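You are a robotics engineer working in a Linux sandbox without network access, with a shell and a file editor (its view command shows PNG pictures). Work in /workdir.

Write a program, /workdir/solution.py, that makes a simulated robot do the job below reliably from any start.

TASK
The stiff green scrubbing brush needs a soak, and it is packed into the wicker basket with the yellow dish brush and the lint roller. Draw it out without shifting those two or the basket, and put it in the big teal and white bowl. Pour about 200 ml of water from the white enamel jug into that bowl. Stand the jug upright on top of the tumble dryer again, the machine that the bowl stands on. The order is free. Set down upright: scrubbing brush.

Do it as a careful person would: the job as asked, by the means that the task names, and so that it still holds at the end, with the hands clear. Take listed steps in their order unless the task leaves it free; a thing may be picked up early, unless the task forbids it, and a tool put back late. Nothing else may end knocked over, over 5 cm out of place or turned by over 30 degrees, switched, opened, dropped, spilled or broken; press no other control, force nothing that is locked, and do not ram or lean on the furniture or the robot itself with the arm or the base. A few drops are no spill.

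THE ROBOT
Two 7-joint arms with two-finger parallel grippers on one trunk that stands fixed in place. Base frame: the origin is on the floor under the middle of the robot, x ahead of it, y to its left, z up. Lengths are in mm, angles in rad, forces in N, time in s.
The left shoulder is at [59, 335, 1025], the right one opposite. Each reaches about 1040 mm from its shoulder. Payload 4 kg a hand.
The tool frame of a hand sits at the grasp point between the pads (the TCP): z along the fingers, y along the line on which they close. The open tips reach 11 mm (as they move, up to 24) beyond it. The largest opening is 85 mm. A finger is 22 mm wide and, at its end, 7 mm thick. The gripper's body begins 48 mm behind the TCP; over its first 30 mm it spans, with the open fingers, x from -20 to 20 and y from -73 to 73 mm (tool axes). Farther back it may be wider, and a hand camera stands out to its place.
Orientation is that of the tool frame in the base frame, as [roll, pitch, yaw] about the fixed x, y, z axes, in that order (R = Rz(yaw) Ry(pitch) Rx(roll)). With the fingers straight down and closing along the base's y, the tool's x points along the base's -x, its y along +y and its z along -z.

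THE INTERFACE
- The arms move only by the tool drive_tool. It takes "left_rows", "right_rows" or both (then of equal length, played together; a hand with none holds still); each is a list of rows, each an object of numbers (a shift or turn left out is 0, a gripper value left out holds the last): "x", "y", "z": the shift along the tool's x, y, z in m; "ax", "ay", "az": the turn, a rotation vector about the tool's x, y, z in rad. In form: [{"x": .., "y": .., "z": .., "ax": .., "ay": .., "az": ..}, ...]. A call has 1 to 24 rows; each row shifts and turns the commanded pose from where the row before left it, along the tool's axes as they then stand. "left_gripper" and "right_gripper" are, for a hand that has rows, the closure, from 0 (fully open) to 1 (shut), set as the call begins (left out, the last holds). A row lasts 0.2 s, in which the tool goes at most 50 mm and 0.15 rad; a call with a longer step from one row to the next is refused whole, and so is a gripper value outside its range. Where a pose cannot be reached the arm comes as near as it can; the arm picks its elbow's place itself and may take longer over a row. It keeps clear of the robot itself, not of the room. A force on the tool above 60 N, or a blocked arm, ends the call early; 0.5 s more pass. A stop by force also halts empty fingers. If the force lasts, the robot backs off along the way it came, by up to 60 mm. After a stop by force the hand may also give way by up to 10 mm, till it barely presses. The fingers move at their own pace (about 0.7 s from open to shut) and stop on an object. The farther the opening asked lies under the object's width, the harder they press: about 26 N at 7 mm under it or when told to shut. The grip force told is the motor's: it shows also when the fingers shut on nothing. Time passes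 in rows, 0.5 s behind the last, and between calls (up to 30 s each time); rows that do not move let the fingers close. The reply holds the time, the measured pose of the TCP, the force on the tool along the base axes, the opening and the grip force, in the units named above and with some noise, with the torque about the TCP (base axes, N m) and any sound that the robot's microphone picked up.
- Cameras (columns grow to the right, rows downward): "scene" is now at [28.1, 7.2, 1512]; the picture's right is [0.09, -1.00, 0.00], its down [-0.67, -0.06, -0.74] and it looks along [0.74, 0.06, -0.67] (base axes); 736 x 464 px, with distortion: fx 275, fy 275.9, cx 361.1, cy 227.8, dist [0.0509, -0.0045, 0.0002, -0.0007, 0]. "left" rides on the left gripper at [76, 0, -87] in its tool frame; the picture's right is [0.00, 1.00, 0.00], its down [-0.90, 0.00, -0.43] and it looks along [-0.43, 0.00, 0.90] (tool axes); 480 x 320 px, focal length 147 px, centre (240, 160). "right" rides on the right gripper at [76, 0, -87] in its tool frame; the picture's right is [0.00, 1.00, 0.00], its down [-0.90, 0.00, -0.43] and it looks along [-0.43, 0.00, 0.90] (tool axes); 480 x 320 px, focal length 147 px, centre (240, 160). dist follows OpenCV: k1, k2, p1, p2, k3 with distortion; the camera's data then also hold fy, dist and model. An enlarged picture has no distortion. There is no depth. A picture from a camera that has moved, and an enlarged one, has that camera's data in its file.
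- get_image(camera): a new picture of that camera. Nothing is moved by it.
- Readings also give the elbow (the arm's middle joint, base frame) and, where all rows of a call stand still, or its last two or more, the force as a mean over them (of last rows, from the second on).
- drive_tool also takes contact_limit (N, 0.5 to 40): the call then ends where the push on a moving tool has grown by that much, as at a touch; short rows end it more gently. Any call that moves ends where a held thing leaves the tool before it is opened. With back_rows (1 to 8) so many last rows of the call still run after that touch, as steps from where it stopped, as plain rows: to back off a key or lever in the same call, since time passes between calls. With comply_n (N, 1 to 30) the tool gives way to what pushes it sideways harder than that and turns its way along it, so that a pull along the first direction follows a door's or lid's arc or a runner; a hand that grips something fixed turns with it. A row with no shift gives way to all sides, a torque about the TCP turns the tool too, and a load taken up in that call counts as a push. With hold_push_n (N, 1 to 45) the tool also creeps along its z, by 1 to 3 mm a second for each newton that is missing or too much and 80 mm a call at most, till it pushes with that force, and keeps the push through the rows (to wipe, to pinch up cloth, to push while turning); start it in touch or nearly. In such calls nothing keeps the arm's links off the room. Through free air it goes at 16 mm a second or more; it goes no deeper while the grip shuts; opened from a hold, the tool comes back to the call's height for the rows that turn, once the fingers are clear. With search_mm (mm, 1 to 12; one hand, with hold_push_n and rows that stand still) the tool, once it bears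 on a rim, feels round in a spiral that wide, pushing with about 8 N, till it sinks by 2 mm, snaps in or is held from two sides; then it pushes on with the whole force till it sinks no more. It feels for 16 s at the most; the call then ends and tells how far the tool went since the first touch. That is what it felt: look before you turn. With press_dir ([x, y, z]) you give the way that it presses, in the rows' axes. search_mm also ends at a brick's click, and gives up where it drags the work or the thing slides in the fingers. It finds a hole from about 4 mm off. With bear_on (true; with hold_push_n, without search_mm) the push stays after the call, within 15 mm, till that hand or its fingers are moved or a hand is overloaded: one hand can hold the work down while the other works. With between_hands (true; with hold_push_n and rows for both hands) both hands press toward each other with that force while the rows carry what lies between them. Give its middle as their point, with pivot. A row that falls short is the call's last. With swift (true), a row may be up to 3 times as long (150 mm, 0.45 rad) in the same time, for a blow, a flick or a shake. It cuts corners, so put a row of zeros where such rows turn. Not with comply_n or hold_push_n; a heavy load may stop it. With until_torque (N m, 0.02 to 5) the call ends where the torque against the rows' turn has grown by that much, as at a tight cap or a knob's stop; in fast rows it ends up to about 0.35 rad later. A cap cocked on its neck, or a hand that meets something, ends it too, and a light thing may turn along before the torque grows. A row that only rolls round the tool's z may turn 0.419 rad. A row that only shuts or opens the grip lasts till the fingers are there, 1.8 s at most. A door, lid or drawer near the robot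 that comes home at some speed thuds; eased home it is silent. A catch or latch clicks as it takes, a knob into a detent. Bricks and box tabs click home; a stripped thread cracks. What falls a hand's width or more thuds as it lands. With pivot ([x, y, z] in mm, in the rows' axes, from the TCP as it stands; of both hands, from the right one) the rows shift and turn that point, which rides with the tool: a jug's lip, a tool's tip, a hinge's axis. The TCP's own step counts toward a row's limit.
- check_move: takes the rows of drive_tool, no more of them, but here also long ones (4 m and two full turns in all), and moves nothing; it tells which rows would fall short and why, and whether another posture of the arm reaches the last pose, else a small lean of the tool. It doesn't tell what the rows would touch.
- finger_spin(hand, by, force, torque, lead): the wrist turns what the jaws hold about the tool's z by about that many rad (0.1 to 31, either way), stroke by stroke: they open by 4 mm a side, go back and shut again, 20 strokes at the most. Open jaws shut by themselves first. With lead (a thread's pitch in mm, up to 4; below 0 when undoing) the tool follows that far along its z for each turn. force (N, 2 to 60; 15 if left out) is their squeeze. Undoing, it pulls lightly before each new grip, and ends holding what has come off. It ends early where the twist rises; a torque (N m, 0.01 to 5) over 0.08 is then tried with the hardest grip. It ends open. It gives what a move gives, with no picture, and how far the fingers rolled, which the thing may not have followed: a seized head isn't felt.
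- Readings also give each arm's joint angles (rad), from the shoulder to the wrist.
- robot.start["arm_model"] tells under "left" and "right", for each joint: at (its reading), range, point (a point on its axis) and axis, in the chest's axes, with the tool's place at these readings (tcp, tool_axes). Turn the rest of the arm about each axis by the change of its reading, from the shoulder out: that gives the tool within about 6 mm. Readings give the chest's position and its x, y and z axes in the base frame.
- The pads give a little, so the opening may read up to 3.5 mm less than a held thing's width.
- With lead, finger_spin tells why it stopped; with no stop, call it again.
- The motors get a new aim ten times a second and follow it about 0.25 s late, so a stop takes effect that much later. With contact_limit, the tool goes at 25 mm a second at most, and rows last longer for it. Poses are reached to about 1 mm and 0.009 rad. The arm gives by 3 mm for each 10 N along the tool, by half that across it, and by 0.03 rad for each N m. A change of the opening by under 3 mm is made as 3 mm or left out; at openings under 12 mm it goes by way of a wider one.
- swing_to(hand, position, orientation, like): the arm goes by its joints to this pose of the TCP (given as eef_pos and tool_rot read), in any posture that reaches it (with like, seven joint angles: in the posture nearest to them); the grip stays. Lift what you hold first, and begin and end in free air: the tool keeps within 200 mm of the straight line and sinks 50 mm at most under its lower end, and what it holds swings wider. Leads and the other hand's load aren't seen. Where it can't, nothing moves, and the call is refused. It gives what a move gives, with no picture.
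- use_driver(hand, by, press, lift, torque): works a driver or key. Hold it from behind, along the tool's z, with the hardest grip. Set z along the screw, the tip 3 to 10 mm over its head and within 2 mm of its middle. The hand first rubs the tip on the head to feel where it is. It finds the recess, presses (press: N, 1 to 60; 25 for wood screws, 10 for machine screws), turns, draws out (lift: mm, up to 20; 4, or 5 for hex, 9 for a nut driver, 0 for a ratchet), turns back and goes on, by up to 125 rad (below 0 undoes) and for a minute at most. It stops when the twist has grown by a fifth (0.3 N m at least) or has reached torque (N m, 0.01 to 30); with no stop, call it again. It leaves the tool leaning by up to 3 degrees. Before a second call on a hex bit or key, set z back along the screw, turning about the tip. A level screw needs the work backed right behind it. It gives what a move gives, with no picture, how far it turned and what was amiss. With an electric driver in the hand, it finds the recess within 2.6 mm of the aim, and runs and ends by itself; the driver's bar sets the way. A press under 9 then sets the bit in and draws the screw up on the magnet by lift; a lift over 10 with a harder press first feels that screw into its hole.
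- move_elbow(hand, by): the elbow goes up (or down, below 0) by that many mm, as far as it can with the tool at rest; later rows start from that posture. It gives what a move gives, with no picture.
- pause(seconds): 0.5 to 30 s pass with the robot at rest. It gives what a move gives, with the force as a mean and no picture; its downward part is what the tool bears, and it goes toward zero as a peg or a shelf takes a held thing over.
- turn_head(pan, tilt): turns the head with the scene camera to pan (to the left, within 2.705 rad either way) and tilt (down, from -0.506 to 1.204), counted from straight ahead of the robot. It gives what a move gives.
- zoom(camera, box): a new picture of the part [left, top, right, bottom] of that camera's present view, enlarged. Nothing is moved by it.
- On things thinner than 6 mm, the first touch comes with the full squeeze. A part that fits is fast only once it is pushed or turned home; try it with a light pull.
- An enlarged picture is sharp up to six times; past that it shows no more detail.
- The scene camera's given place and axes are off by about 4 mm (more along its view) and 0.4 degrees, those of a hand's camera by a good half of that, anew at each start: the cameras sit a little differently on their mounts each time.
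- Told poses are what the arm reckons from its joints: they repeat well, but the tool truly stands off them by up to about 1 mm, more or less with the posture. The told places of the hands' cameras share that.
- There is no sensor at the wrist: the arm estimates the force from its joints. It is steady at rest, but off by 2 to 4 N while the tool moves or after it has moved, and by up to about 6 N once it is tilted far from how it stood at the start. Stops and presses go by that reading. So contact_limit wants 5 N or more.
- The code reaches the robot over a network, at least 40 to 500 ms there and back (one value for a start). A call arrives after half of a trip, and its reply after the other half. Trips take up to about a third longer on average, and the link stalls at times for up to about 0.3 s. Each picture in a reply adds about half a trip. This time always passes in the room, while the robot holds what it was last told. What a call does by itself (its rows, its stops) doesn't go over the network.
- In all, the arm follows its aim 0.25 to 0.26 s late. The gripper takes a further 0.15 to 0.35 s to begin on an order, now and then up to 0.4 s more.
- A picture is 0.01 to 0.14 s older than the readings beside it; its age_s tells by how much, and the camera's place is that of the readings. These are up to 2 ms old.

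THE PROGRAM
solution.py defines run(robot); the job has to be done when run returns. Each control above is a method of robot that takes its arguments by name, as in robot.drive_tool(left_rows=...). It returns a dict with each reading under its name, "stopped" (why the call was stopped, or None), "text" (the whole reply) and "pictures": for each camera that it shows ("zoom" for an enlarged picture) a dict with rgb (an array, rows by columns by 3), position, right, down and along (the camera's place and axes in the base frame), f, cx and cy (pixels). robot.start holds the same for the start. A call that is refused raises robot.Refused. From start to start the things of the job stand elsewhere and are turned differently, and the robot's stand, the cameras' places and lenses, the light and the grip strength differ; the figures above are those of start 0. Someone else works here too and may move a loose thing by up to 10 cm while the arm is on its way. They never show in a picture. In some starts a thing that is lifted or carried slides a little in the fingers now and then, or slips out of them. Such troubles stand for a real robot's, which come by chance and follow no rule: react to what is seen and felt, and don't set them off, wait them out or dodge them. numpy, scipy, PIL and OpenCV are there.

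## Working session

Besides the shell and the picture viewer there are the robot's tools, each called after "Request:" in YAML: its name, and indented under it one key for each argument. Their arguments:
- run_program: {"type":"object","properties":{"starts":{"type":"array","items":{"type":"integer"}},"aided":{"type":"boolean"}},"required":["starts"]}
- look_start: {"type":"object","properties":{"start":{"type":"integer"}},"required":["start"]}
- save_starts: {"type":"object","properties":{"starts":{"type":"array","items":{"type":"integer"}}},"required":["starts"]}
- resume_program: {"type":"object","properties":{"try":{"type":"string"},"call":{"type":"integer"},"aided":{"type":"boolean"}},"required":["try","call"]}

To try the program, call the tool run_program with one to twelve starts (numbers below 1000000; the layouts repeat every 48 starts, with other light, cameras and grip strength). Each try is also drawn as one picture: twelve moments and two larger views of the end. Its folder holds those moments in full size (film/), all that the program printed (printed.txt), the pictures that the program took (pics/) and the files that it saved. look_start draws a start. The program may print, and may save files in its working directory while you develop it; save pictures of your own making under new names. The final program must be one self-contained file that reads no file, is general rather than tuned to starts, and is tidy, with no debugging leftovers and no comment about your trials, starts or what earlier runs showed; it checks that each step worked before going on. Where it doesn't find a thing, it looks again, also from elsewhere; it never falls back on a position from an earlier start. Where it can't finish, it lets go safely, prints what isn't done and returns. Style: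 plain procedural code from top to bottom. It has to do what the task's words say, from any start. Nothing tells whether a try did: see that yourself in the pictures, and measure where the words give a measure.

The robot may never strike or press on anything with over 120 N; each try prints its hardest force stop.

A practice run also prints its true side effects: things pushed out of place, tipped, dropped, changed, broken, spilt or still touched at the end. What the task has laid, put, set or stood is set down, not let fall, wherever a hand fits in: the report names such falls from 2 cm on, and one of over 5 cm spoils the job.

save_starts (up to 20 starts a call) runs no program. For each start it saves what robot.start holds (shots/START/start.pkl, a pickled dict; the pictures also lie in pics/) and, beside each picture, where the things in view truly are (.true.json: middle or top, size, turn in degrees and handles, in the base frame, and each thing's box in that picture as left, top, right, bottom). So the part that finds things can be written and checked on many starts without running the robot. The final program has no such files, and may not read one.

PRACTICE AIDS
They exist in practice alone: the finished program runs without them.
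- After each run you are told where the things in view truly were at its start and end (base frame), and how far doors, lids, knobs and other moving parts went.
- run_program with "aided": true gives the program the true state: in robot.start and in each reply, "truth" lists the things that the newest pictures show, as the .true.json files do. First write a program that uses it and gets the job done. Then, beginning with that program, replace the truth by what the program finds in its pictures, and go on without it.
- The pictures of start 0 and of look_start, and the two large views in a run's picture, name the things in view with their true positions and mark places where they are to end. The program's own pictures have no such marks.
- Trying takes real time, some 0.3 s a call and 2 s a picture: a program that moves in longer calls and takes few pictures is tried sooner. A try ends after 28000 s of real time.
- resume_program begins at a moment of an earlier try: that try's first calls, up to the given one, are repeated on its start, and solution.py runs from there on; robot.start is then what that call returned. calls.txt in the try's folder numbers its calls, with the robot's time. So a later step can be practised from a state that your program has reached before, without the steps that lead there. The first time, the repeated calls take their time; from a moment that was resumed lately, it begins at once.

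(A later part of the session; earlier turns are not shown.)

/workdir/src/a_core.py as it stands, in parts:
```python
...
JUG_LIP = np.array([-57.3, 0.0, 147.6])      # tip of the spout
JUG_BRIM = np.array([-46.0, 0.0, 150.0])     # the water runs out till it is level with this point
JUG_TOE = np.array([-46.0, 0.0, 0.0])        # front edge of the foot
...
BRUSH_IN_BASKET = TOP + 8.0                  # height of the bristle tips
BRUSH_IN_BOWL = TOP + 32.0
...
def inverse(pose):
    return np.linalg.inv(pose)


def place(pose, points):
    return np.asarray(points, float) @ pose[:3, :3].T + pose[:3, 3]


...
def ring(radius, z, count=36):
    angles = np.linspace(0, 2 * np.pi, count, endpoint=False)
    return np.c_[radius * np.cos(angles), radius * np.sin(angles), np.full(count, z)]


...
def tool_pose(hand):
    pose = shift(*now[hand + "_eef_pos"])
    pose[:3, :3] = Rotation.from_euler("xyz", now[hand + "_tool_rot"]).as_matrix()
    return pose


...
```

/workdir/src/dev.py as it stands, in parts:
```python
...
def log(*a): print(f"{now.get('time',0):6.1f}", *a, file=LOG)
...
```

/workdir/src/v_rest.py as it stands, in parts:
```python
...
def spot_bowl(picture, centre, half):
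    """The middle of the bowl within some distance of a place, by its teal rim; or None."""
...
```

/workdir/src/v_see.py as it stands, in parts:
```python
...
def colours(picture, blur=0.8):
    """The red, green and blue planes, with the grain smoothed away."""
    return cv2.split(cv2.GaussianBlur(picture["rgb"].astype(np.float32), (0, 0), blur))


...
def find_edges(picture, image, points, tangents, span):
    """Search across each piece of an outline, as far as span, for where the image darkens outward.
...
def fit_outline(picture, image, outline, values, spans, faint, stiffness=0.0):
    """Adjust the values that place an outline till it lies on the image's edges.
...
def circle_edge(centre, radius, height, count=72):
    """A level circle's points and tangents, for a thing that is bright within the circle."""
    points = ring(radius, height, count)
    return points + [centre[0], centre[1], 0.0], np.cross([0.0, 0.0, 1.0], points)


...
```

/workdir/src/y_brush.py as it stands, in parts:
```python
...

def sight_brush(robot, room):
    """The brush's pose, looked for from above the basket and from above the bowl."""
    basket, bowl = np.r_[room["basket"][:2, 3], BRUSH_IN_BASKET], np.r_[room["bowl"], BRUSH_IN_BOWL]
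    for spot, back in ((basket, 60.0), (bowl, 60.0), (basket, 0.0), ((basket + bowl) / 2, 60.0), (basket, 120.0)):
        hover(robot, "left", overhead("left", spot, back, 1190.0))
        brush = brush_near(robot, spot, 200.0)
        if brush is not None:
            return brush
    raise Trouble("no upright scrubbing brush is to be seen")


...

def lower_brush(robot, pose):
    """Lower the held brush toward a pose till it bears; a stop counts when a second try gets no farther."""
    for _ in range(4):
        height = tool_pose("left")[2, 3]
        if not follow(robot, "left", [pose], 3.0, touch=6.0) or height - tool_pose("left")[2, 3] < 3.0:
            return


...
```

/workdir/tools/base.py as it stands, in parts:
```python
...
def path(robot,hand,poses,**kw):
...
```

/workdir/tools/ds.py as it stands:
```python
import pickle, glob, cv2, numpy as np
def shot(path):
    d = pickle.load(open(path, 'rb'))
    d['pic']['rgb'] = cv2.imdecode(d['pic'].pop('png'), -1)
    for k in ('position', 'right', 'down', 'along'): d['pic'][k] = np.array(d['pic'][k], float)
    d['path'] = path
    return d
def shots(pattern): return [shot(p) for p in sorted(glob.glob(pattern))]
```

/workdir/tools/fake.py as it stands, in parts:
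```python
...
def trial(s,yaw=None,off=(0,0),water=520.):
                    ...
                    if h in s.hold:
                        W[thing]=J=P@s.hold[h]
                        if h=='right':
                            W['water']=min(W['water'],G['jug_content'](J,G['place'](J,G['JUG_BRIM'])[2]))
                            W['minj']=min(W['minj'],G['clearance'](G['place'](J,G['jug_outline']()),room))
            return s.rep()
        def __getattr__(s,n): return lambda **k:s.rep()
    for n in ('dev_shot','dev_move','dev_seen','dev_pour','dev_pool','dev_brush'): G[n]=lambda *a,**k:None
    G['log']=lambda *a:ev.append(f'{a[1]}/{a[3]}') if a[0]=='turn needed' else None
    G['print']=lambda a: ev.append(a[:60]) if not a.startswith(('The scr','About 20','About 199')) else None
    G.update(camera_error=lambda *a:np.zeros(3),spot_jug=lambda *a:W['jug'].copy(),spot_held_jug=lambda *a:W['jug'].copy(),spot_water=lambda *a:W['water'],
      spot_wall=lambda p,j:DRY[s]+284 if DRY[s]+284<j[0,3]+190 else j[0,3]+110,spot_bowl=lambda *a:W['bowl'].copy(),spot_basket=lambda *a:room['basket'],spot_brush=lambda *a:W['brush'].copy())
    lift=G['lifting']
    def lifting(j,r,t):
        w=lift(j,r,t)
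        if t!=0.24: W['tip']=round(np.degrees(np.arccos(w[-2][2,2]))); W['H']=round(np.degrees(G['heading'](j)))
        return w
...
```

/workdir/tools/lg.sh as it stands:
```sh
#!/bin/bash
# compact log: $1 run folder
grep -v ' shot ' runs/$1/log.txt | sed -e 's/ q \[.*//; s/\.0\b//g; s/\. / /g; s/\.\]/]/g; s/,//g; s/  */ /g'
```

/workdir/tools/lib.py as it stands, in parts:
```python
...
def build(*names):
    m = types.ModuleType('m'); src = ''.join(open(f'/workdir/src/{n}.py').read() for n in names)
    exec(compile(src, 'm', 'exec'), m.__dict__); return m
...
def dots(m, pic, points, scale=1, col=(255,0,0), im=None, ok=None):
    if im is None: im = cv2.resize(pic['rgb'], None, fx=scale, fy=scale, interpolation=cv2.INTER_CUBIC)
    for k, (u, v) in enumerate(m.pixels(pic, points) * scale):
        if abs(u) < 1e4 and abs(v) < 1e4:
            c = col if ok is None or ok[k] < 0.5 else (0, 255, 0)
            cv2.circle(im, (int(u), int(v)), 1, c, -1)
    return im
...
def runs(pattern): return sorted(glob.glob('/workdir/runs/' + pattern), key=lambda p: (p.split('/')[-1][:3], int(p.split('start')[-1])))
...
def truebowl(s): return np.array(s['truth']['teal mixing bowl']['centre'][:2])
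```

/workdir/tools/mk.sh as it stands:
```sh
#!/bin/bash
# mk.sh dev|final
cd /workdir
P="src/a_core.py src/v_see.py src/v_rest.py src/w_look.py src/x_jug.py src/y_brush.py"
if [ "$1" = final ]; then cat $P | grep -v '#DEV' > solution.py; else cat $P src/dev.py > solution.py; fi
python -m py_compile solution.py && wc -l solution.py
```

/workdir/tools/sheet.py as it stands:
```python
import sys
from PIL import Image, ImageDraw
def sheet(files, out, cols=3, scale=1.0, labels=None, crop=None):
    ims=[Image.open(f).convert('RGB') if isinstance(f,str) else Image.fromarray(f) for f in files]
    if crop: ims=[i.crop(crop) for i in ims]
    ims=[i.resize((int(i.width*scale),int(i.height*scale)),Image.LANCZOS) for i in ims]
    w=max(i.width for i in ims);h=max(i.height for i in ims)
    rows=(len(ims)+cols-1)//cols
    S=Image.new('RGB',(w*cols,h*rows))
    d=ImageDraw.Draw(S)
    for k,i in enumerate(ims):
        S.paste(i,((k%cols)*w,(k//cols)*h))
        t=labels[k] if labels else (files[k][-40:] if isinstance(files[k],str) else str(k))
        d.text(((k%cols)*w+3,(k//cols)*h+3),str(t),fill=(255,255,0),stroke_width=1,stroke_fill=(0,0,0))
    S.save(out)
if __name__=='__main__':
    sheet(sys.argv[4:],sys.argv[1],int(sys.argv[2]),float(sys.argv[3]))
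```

View /workdir/runs/013_start16/film.png

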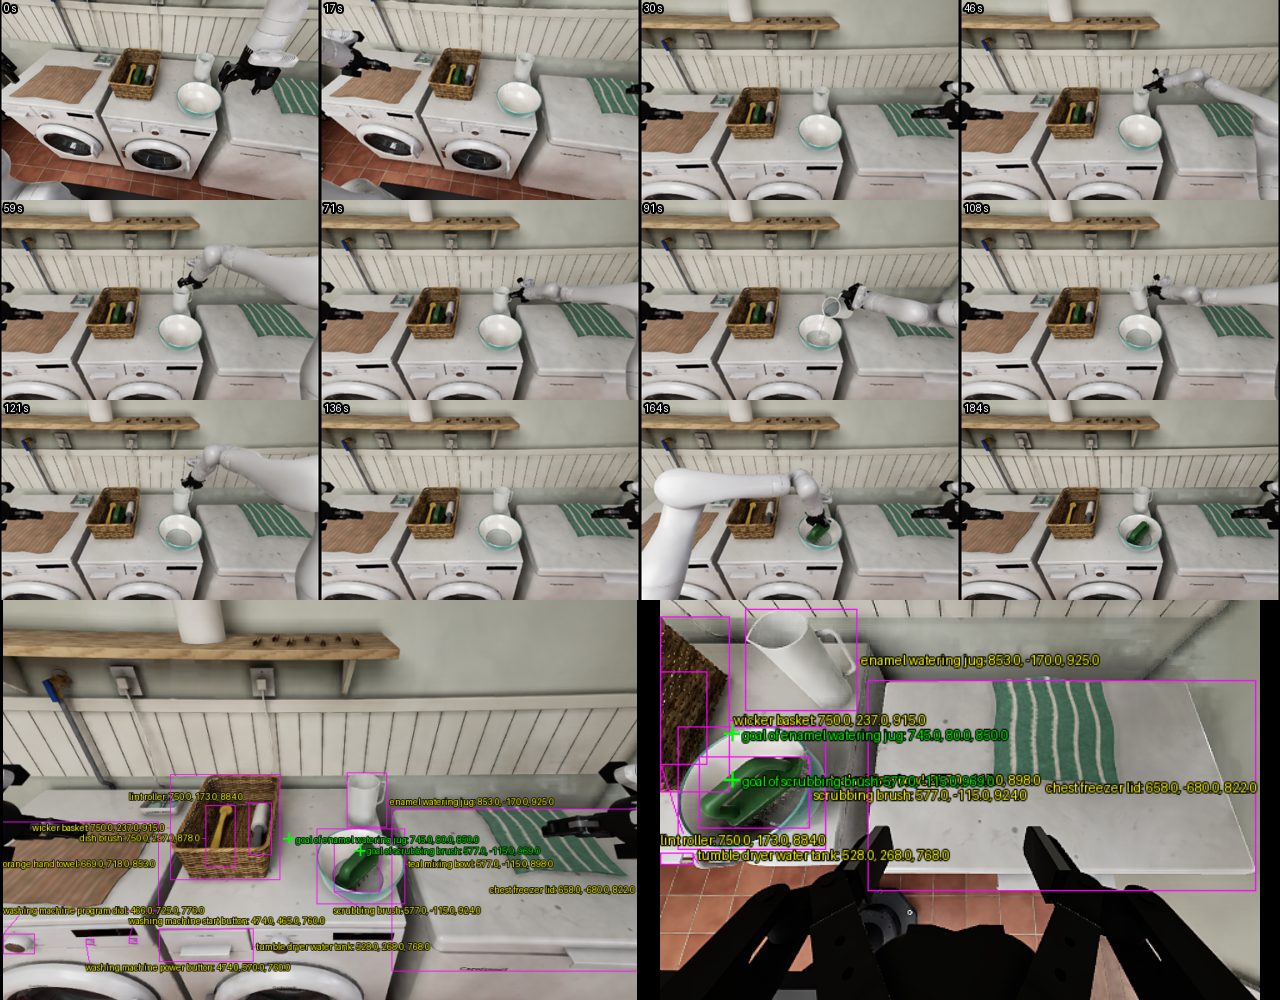

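```bash
cd /workdir; tools/lg.sh 013_start3 | grep -E "held|water|model|camera|carry|stand"; cat > /tmp/t5.py <<'E'
import sys; sys.path.insert(0,'/workdir/tools')
from lib import *
ims=[];lab=[]
for f in ('013_start3','013_start16'):
    L=shots('/workdir/runs/'+f+'/shot_*.pkl')
    print([s['path'].split('shot_')[1][:-4] for s in L])
    C=[s for s in L if 'carryjug' in s['path']]
    for s in [C[0],C[5]]+[s for s in L if s['path'].endswith(('pours.pkl','runs.pkl'))]:
        ims.append(cv2.resize(s['pic']['rgb'],(480,320),interpolation=cv2.INTER_AREA));lab.append(s['path'][-30:])
sheet(ims,'/workdir/view/a.png',4,1,lab)
E
python /tmp/t5.py
```

```text
 9.3 camera error left [ 2 -0.3 -0.3]
 23.2 camera error right [-0 -0.6 -0 ]
 31.4 water 575 support 50
 60.6 carry_jug r [ 849 -184 1032] err 1.1 0.013 F [-3.6 0 -9.7] w 8.8 21.8
 60.6 seen held [ 857 -141 969] y-86 t29.8 sup 143.09 TRUE [857 -141 970] y-90 t30 slip [ 1.5 5.4 -2.2] [ 0.4 -0.7 3.5]
 64.1 carry_jug r [ 761 -190 1122] err 1.3 0.007 F [-2 3 -8.6] w 8.8 21.1
 64.1 seen held [ 773 -146 1061] y-92 t29 sup 114.35 TRUE [772 -146 1061] y-93 t29 slip [ 2 3.2 -2.3] [ 0.2 -1 2.3]
 69.5 carry_jug r [ 604 -344 1118] err 1 0.003 F [-2.7 0.4 -9.2] w 8.8 21.8
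 69.5 seen held [ 582 -304 1057] y-49 t29.1 sup 135.43 TRUE [581 -304 1057] y-51 t29 slip [ 2.1 2.8 -1.2] [-0.2 -1 4.2]
 73.9 carry_jug r [ 595 -331 1104] err 1.2 0.008 F [-3.3 2.5 -8.4] w 8.8 22.1
 73.9 seen held [ 586 -306 1033] y-49 t45.6 sup 129.59 TRUE [586 -306 1033] y-53 t46 slip [ 1.8 4.9 -1.5] [-0.6 -0.8 5.9]
 78.8 carry_jug r [ 581 -319 1103] err 1.3 0.009 F [-3.8 0.9 -8] w 8.8 21.8
 78.8 seen held [ 584 -305 1028] y-52 t57.8 sup 127.59 TRUE [584 -304 1028] y-57 t58 slip [ 1.1 4.8 -2.2] [-0.6 -0.4 6 ]
 81.9 carry_jug r [ 579 -315 1102] err 1.1 0.007 F [-2.5 0.7 -7.4] w 8.8 22
 81.9 seen held [ 584 -303 1027] y-51 t60.2 sup 133.71 TRUE [584 -303 1028] y-57 t61 slip [ 1.1 4.8 -2.2] [-0.6 -0.4 6 ]
 86.1 model keeps 382
 92.6 carry_jug r [ 685 -264 1121] err 0.9 0.009 F [-4.9 0.5 -7.5] w 8.8 21.8
 97.4 carry_jug r [ 843 -219 1010] err 1 0.005 F [-2.3 1.2 -6.2] w 8.8 22.1
 97.4 seen held [ 853 -161 960] y-88 t14.2 sup 134.03 TRUE [853 -161 961] y-92 t15 slip [ 1.1 5.6 -4.4] [-1.1 -0.6 8 ]
 102.4 stand_jug r [ 843 -248 960] err 1.1 0.004 F [-4 2.3 -5.8] w 8.8 21.4
 113.6 water 397 support 48
['001_checkcameral', '002_checkcamerar', '003_surveys', '004_searchjugr', '005_sightjugr', '006_jugisstilltherer', '007_jugisstilltherer', '008_jugisstilltherer', '009_carryjugr', '010_carryjugr', '011_carryjugr', '012_checkbowls', '013_carryjugr', '014_carryjugr', '015_carryjugr', '016_pours', '017_carryjugr', '018_sightjugr', '019_runs', '020_brushnearl', '021_brushnearl', '022_brushnearl', '023_brushnearl', '024_movebrushl', '025_checkbowll', '026_checkbowll', '027_checkbowll', '028_movebrushl', '029_brushnearl', '030_brushnearl']
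['001_checkcameral', '002_checkcamerar', '003_surveys', '004_searchjugr', '005_sightjugr', '006_jugisstilltherer', '007_sightjugr', '008_jugisstilltherer', '009_jugisstilltherer', '010_jugisstilltherer', '011_carryjugr', '012_carryjugr', '013_carryjugr', '014_checkbowls', '015_carryjugr', '016_carryjugr', '017_carryjugr', '018_pours', '019_carryjugr', '020_sightjugr', '021_runs', '022_brushnearl', '023_brushnearl', '024_brushnearl', '025_brushnearl', '026_movebrushl', '027_checkbowll', '028_checkbowll', '029_checkbowll', '030_movebrushl', '031_brushnearl', '032_brushnearl']
```

View /workdir/view/a.png

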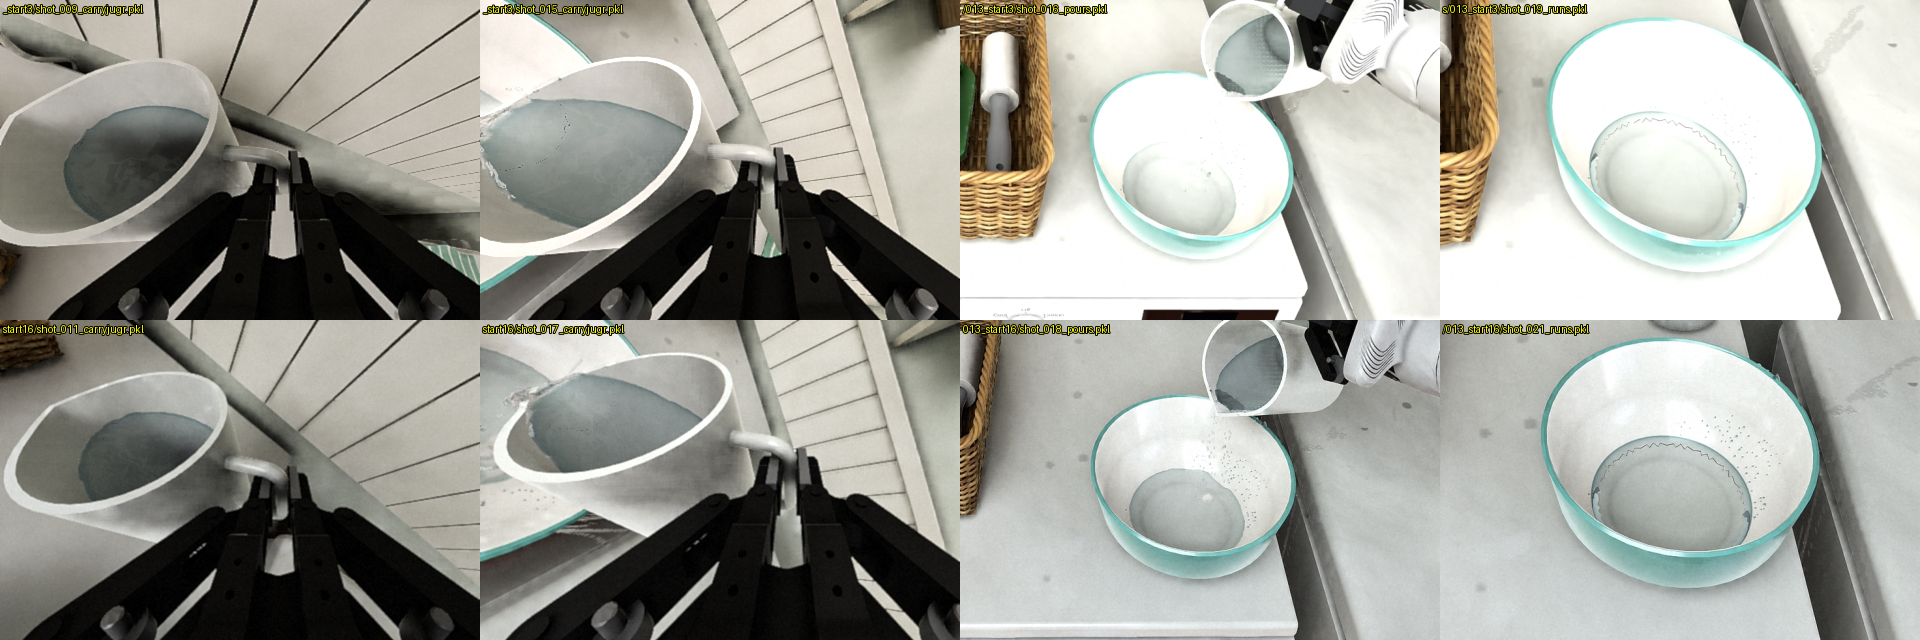

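```bash
cd /workdir; cat > tools/pool.py <<'E'
import sys; sys.path.insert(0,'/workdir/tools')
from lib import *
def quiet(m):
    m.log=lambda *a:None; m.dev_seen=lambda k,p,s:m.__dict__.update(LAST=(p,s)); return m
m=quiet(build('a_core','v_see','v_rest'))
def bowl_pose(pic,near):
    m.spot_bowl(pic,near,60); return m.LAST[0]
def pool(pic,near,tied=None):
    B=bowl_pose(pic,near); eye=m.place(m.inverse(B),pic['position'])
    red=-np.log(m.colours(pic)[0]+10)
    def outline(v):
        r,z=(v if tied is None else (tied(v[0]),v[0]))
        p,t=m.circle_edge((0,0),r,z,120)
        at=p+(eye-p)*(96-z)/(eye[2]-z)
        seen=np.linalg.norm(at[:,:2],axis=1)<101
        return m.place(B,p),t*seen[:,None]
    G=[(r,z) for r in np.arange(50,90,1.) for z in np.arange(12,50,1.)] if tied is None else [(z,) for z in np.arange(12,50,.5)]
    sc=[np.minimum(m.find_edges(pic,red,*outline(g),0.8)[2],0.1).sum() for g in G]
    v,b=m.fit_outline(pic,red,outline,G[int(np.argmax(sc))],(2.,1.5,1.),0.05)
    return v,b.sum(),outline(v)[0],b,B
if __name__=='__main__':
    ims=[]
    for p in sys.argv[1:]:
        s=shot(glob.glob('/workdir/runs/'+p)[0])
        v,sup,pts,b,B=pool(s['pic'],truebowl(s))
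        print(p,np.round(v,2).tolist(),round(sup))
        im=dots(m,s['pic'],pts,1,ok=b); im=dots(m,s['pic'],m.place(B,m.ring(48,9,40)),1,(0,0,255),im=im)
        ims.append(im)
    sheet(ims,'/workdir/view/a.png',3,0.85)
E
python tools/pool.py '008_start2/shot_037*' '008_start8/shot_033*' '013_start3/*runs.pkl' '013_start16/*runs.pkl' '008_start2/shot_027*' '008_start8/shot_023*'
```

```text
008_start2/shot_037* [75.99, 32.48] 48
008_start8/shot_033* [72.96, 29.11] 67
013_start3/*runs.pkl [67.27, 23.31] 74
013_start16/*runs.pkl [67.2, 23.94] 74
008_start2/shot_027* [56.74, 21.9] 35
008_start8/shot_023* [56.3, 14.66] 32
```

View /workdir/view/a.png

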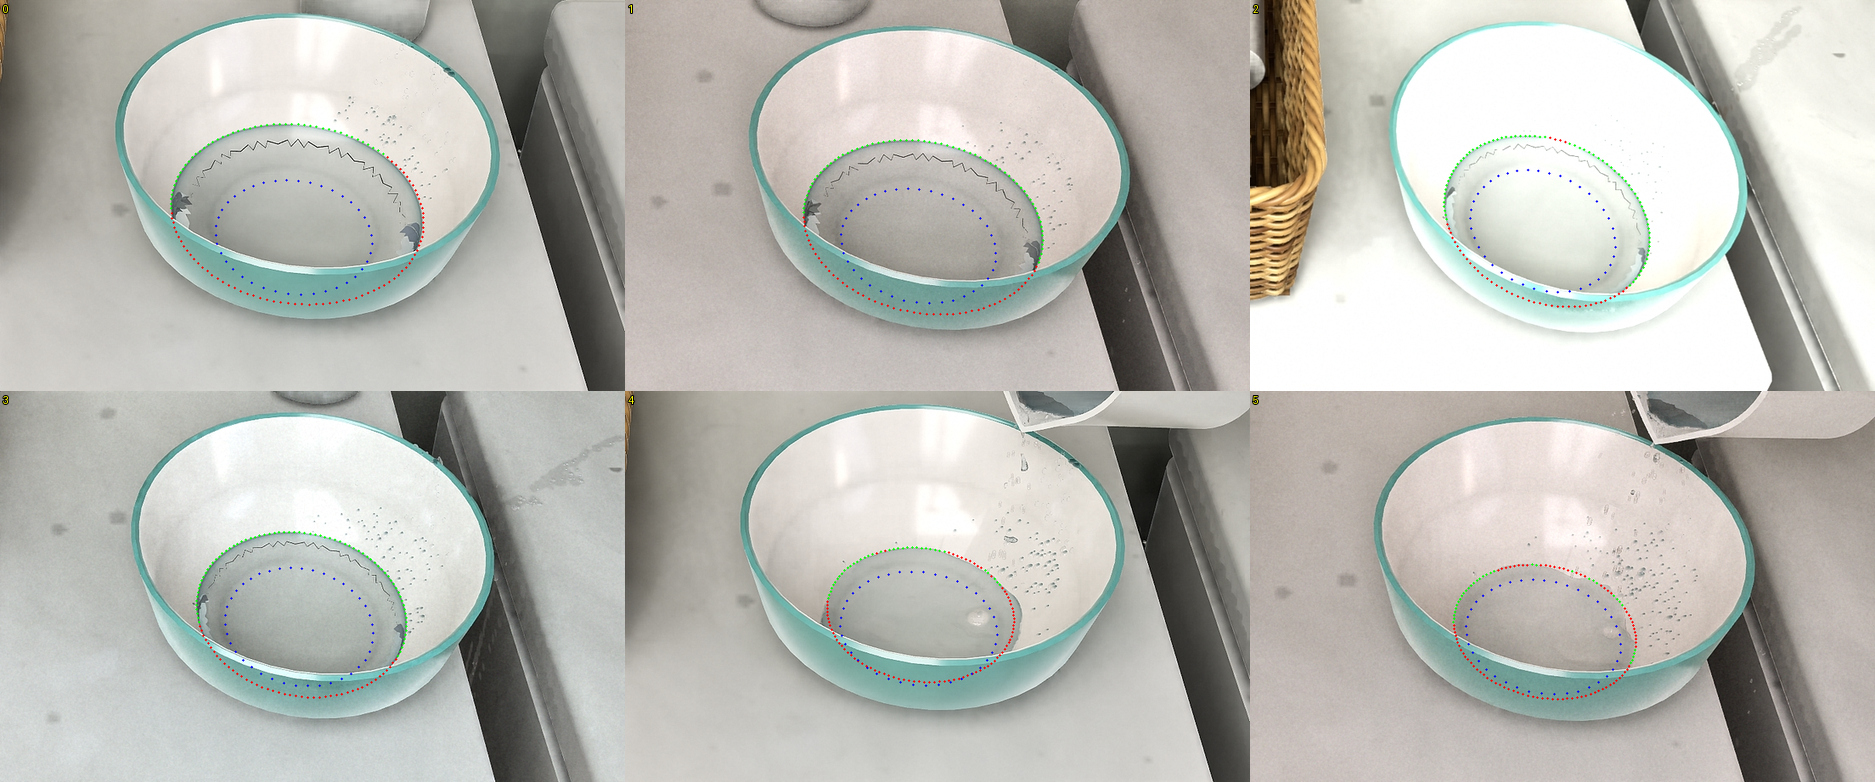

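```bash
cd /workdir; python - <<'E'
s=open('src/a_core.py').read()
s=s.replace("JUG_BRIM = np.array([-46.0, 0.0, 150.0])     # the water runs out till it is level with this point","JUG_BRIM = np.array([-44.5, 0.0, 150.8])     # the water runs out till it is level with this point")
open('src/a_core.py','w').write(s)
s=open('src/y_brush.py').read()
s=s.replace('''def sight_brush(robot, room):
    """The brush's pose, looked for from above the basket and from above the bowl."""
    basket, bowl = np.r_[room["basket"][:2, 3], BRUSH_IN_BASKET], np.r_[room["bowl"], BRUSH_IN_BOWL]
    for spot, back in ((basket, 60.0), (bowl, 60.0), (basket, 0.0), ((basket + bowl) / 2, 60.0), (basket, 120.0)):
''','''def sight_brush(robot, room):
    """The brush's pose, looked for from above the basket and the bowl, the one nearer to the hand first."""
    spots = sorted([np.r_[room["basket"][:2, 3], BRUSH_IN_BASKET], np.r_[room["bowl"], BRUSH_IN_BOWL]],
                   key=lambda spot: np.linalg.norm(spot - tool_pose("left")[:3, 3]))
    for spot, back in [(spot, back) for back in (60.0, 0.0, 120.0) for spot in spots]:
''')
open('src/y_brush.py','w').write(s)
E
tools/mk.sh dev
cat > tools/rep.py <<'E'
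import sys,re; sys.path.insert(0,'/workdir/tools')
from pool import *
def poolml(r,z):
    zz=(z+ (r-67.25)+23.6)/2
    return 178+np.pi*((67.25+67.25+zz-23.6)/2)**2*(zz-23.6)/1000
for f in runs(sys.argv[1]):
    T=open(f+'/log.txt').read().split('\n')
    out=[f.split('/')[-1]]
    W=[l.split()[2]+'/'+l.split()[4] for l in T if l[7:].startswith('water')]
    out.append('W '+' '.join(W))
    P=glob.glob(f+'/*runs.pkl')
    if P:
        s=shot(P[0]); b=[l for l in T if 'seen bowl' in l][-1]
        try:
            v,sup,*_=pool(s['pic'],np.array(re.findall(r'-?\d+',b.split('[')[1])[:2],float)); out.append(f'pool {poolml(*v):.0f}/{sup:.0f}')
        except Exception as e: out.append('pool?')
    out.append('turns '+' '.join(l.split()[3]+'/'+l.split()[5] for l in T if 'turn needed' in l))
    for kind in ('jug','held','brush','bowl'):
        S=[l for l in T if 'seen '+kind in l and 'None' not in l]
        sup=[float(re.search(r'sup ([\d.]+)',l)[1]) for l in S]
        err=[np.abs(np.array(re.findall(r'-?\d+(?:\.\d*)?',l.split('[')[1].split(']')[0])[:2],float)-np.array(re.findall(r'-?\d+(?:\.\d*)?',l.split('TRUE [')[1].split(']')[0])[:2],float)).max() for l in S if 'TRUE' in l]
        if S: out.append(f'{kind} n{len(S)} s{min(sup):.3g}'+(f' e{max(err):.0f}' if err else ''))
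    H=[l for l in T if 'slip' in l]
    if H: out.append('slip'+re.sub(r'\s+',' ',H[-1].split('slip')[1]))
    out.append('cam '+''.join(l.split()[3][0]+('-' if 'None' in l else '') for l in T if 'camera error' in l))
    print(' | '.join(out))
    for i,l in enumerate(T):
        if '!' in l and 'lower_brush' not in T[i-1]: print('     ',T[i-1][:60],l[:150].split('!')[1])
E
python tools/rep.py '013*'
```

```text
1175 solution.py
013_start3 | W 575/50 397/48 | pool 176/74 | turns  | jug n6 s108 e1 | held n7 s114 e1 | brush n5 s0.85 e2 | bowl n5 s0.67 e6 | slip [ 1.1 5.6 -4.4] [-1.1 -0.6 8. ] | cam lr
013_start16 | W 585/49 586/50 408/47 | pool 180/74 | turns -77/60 | jug n8 s107 e3 | held n7 s148 e2 | brush n5 s0.89 e2 | bowl n5 s0.7 e3 | slip [ 1.5 4.2 -8.1] [-14.5 -3.1 -5. ] | cam lr
```

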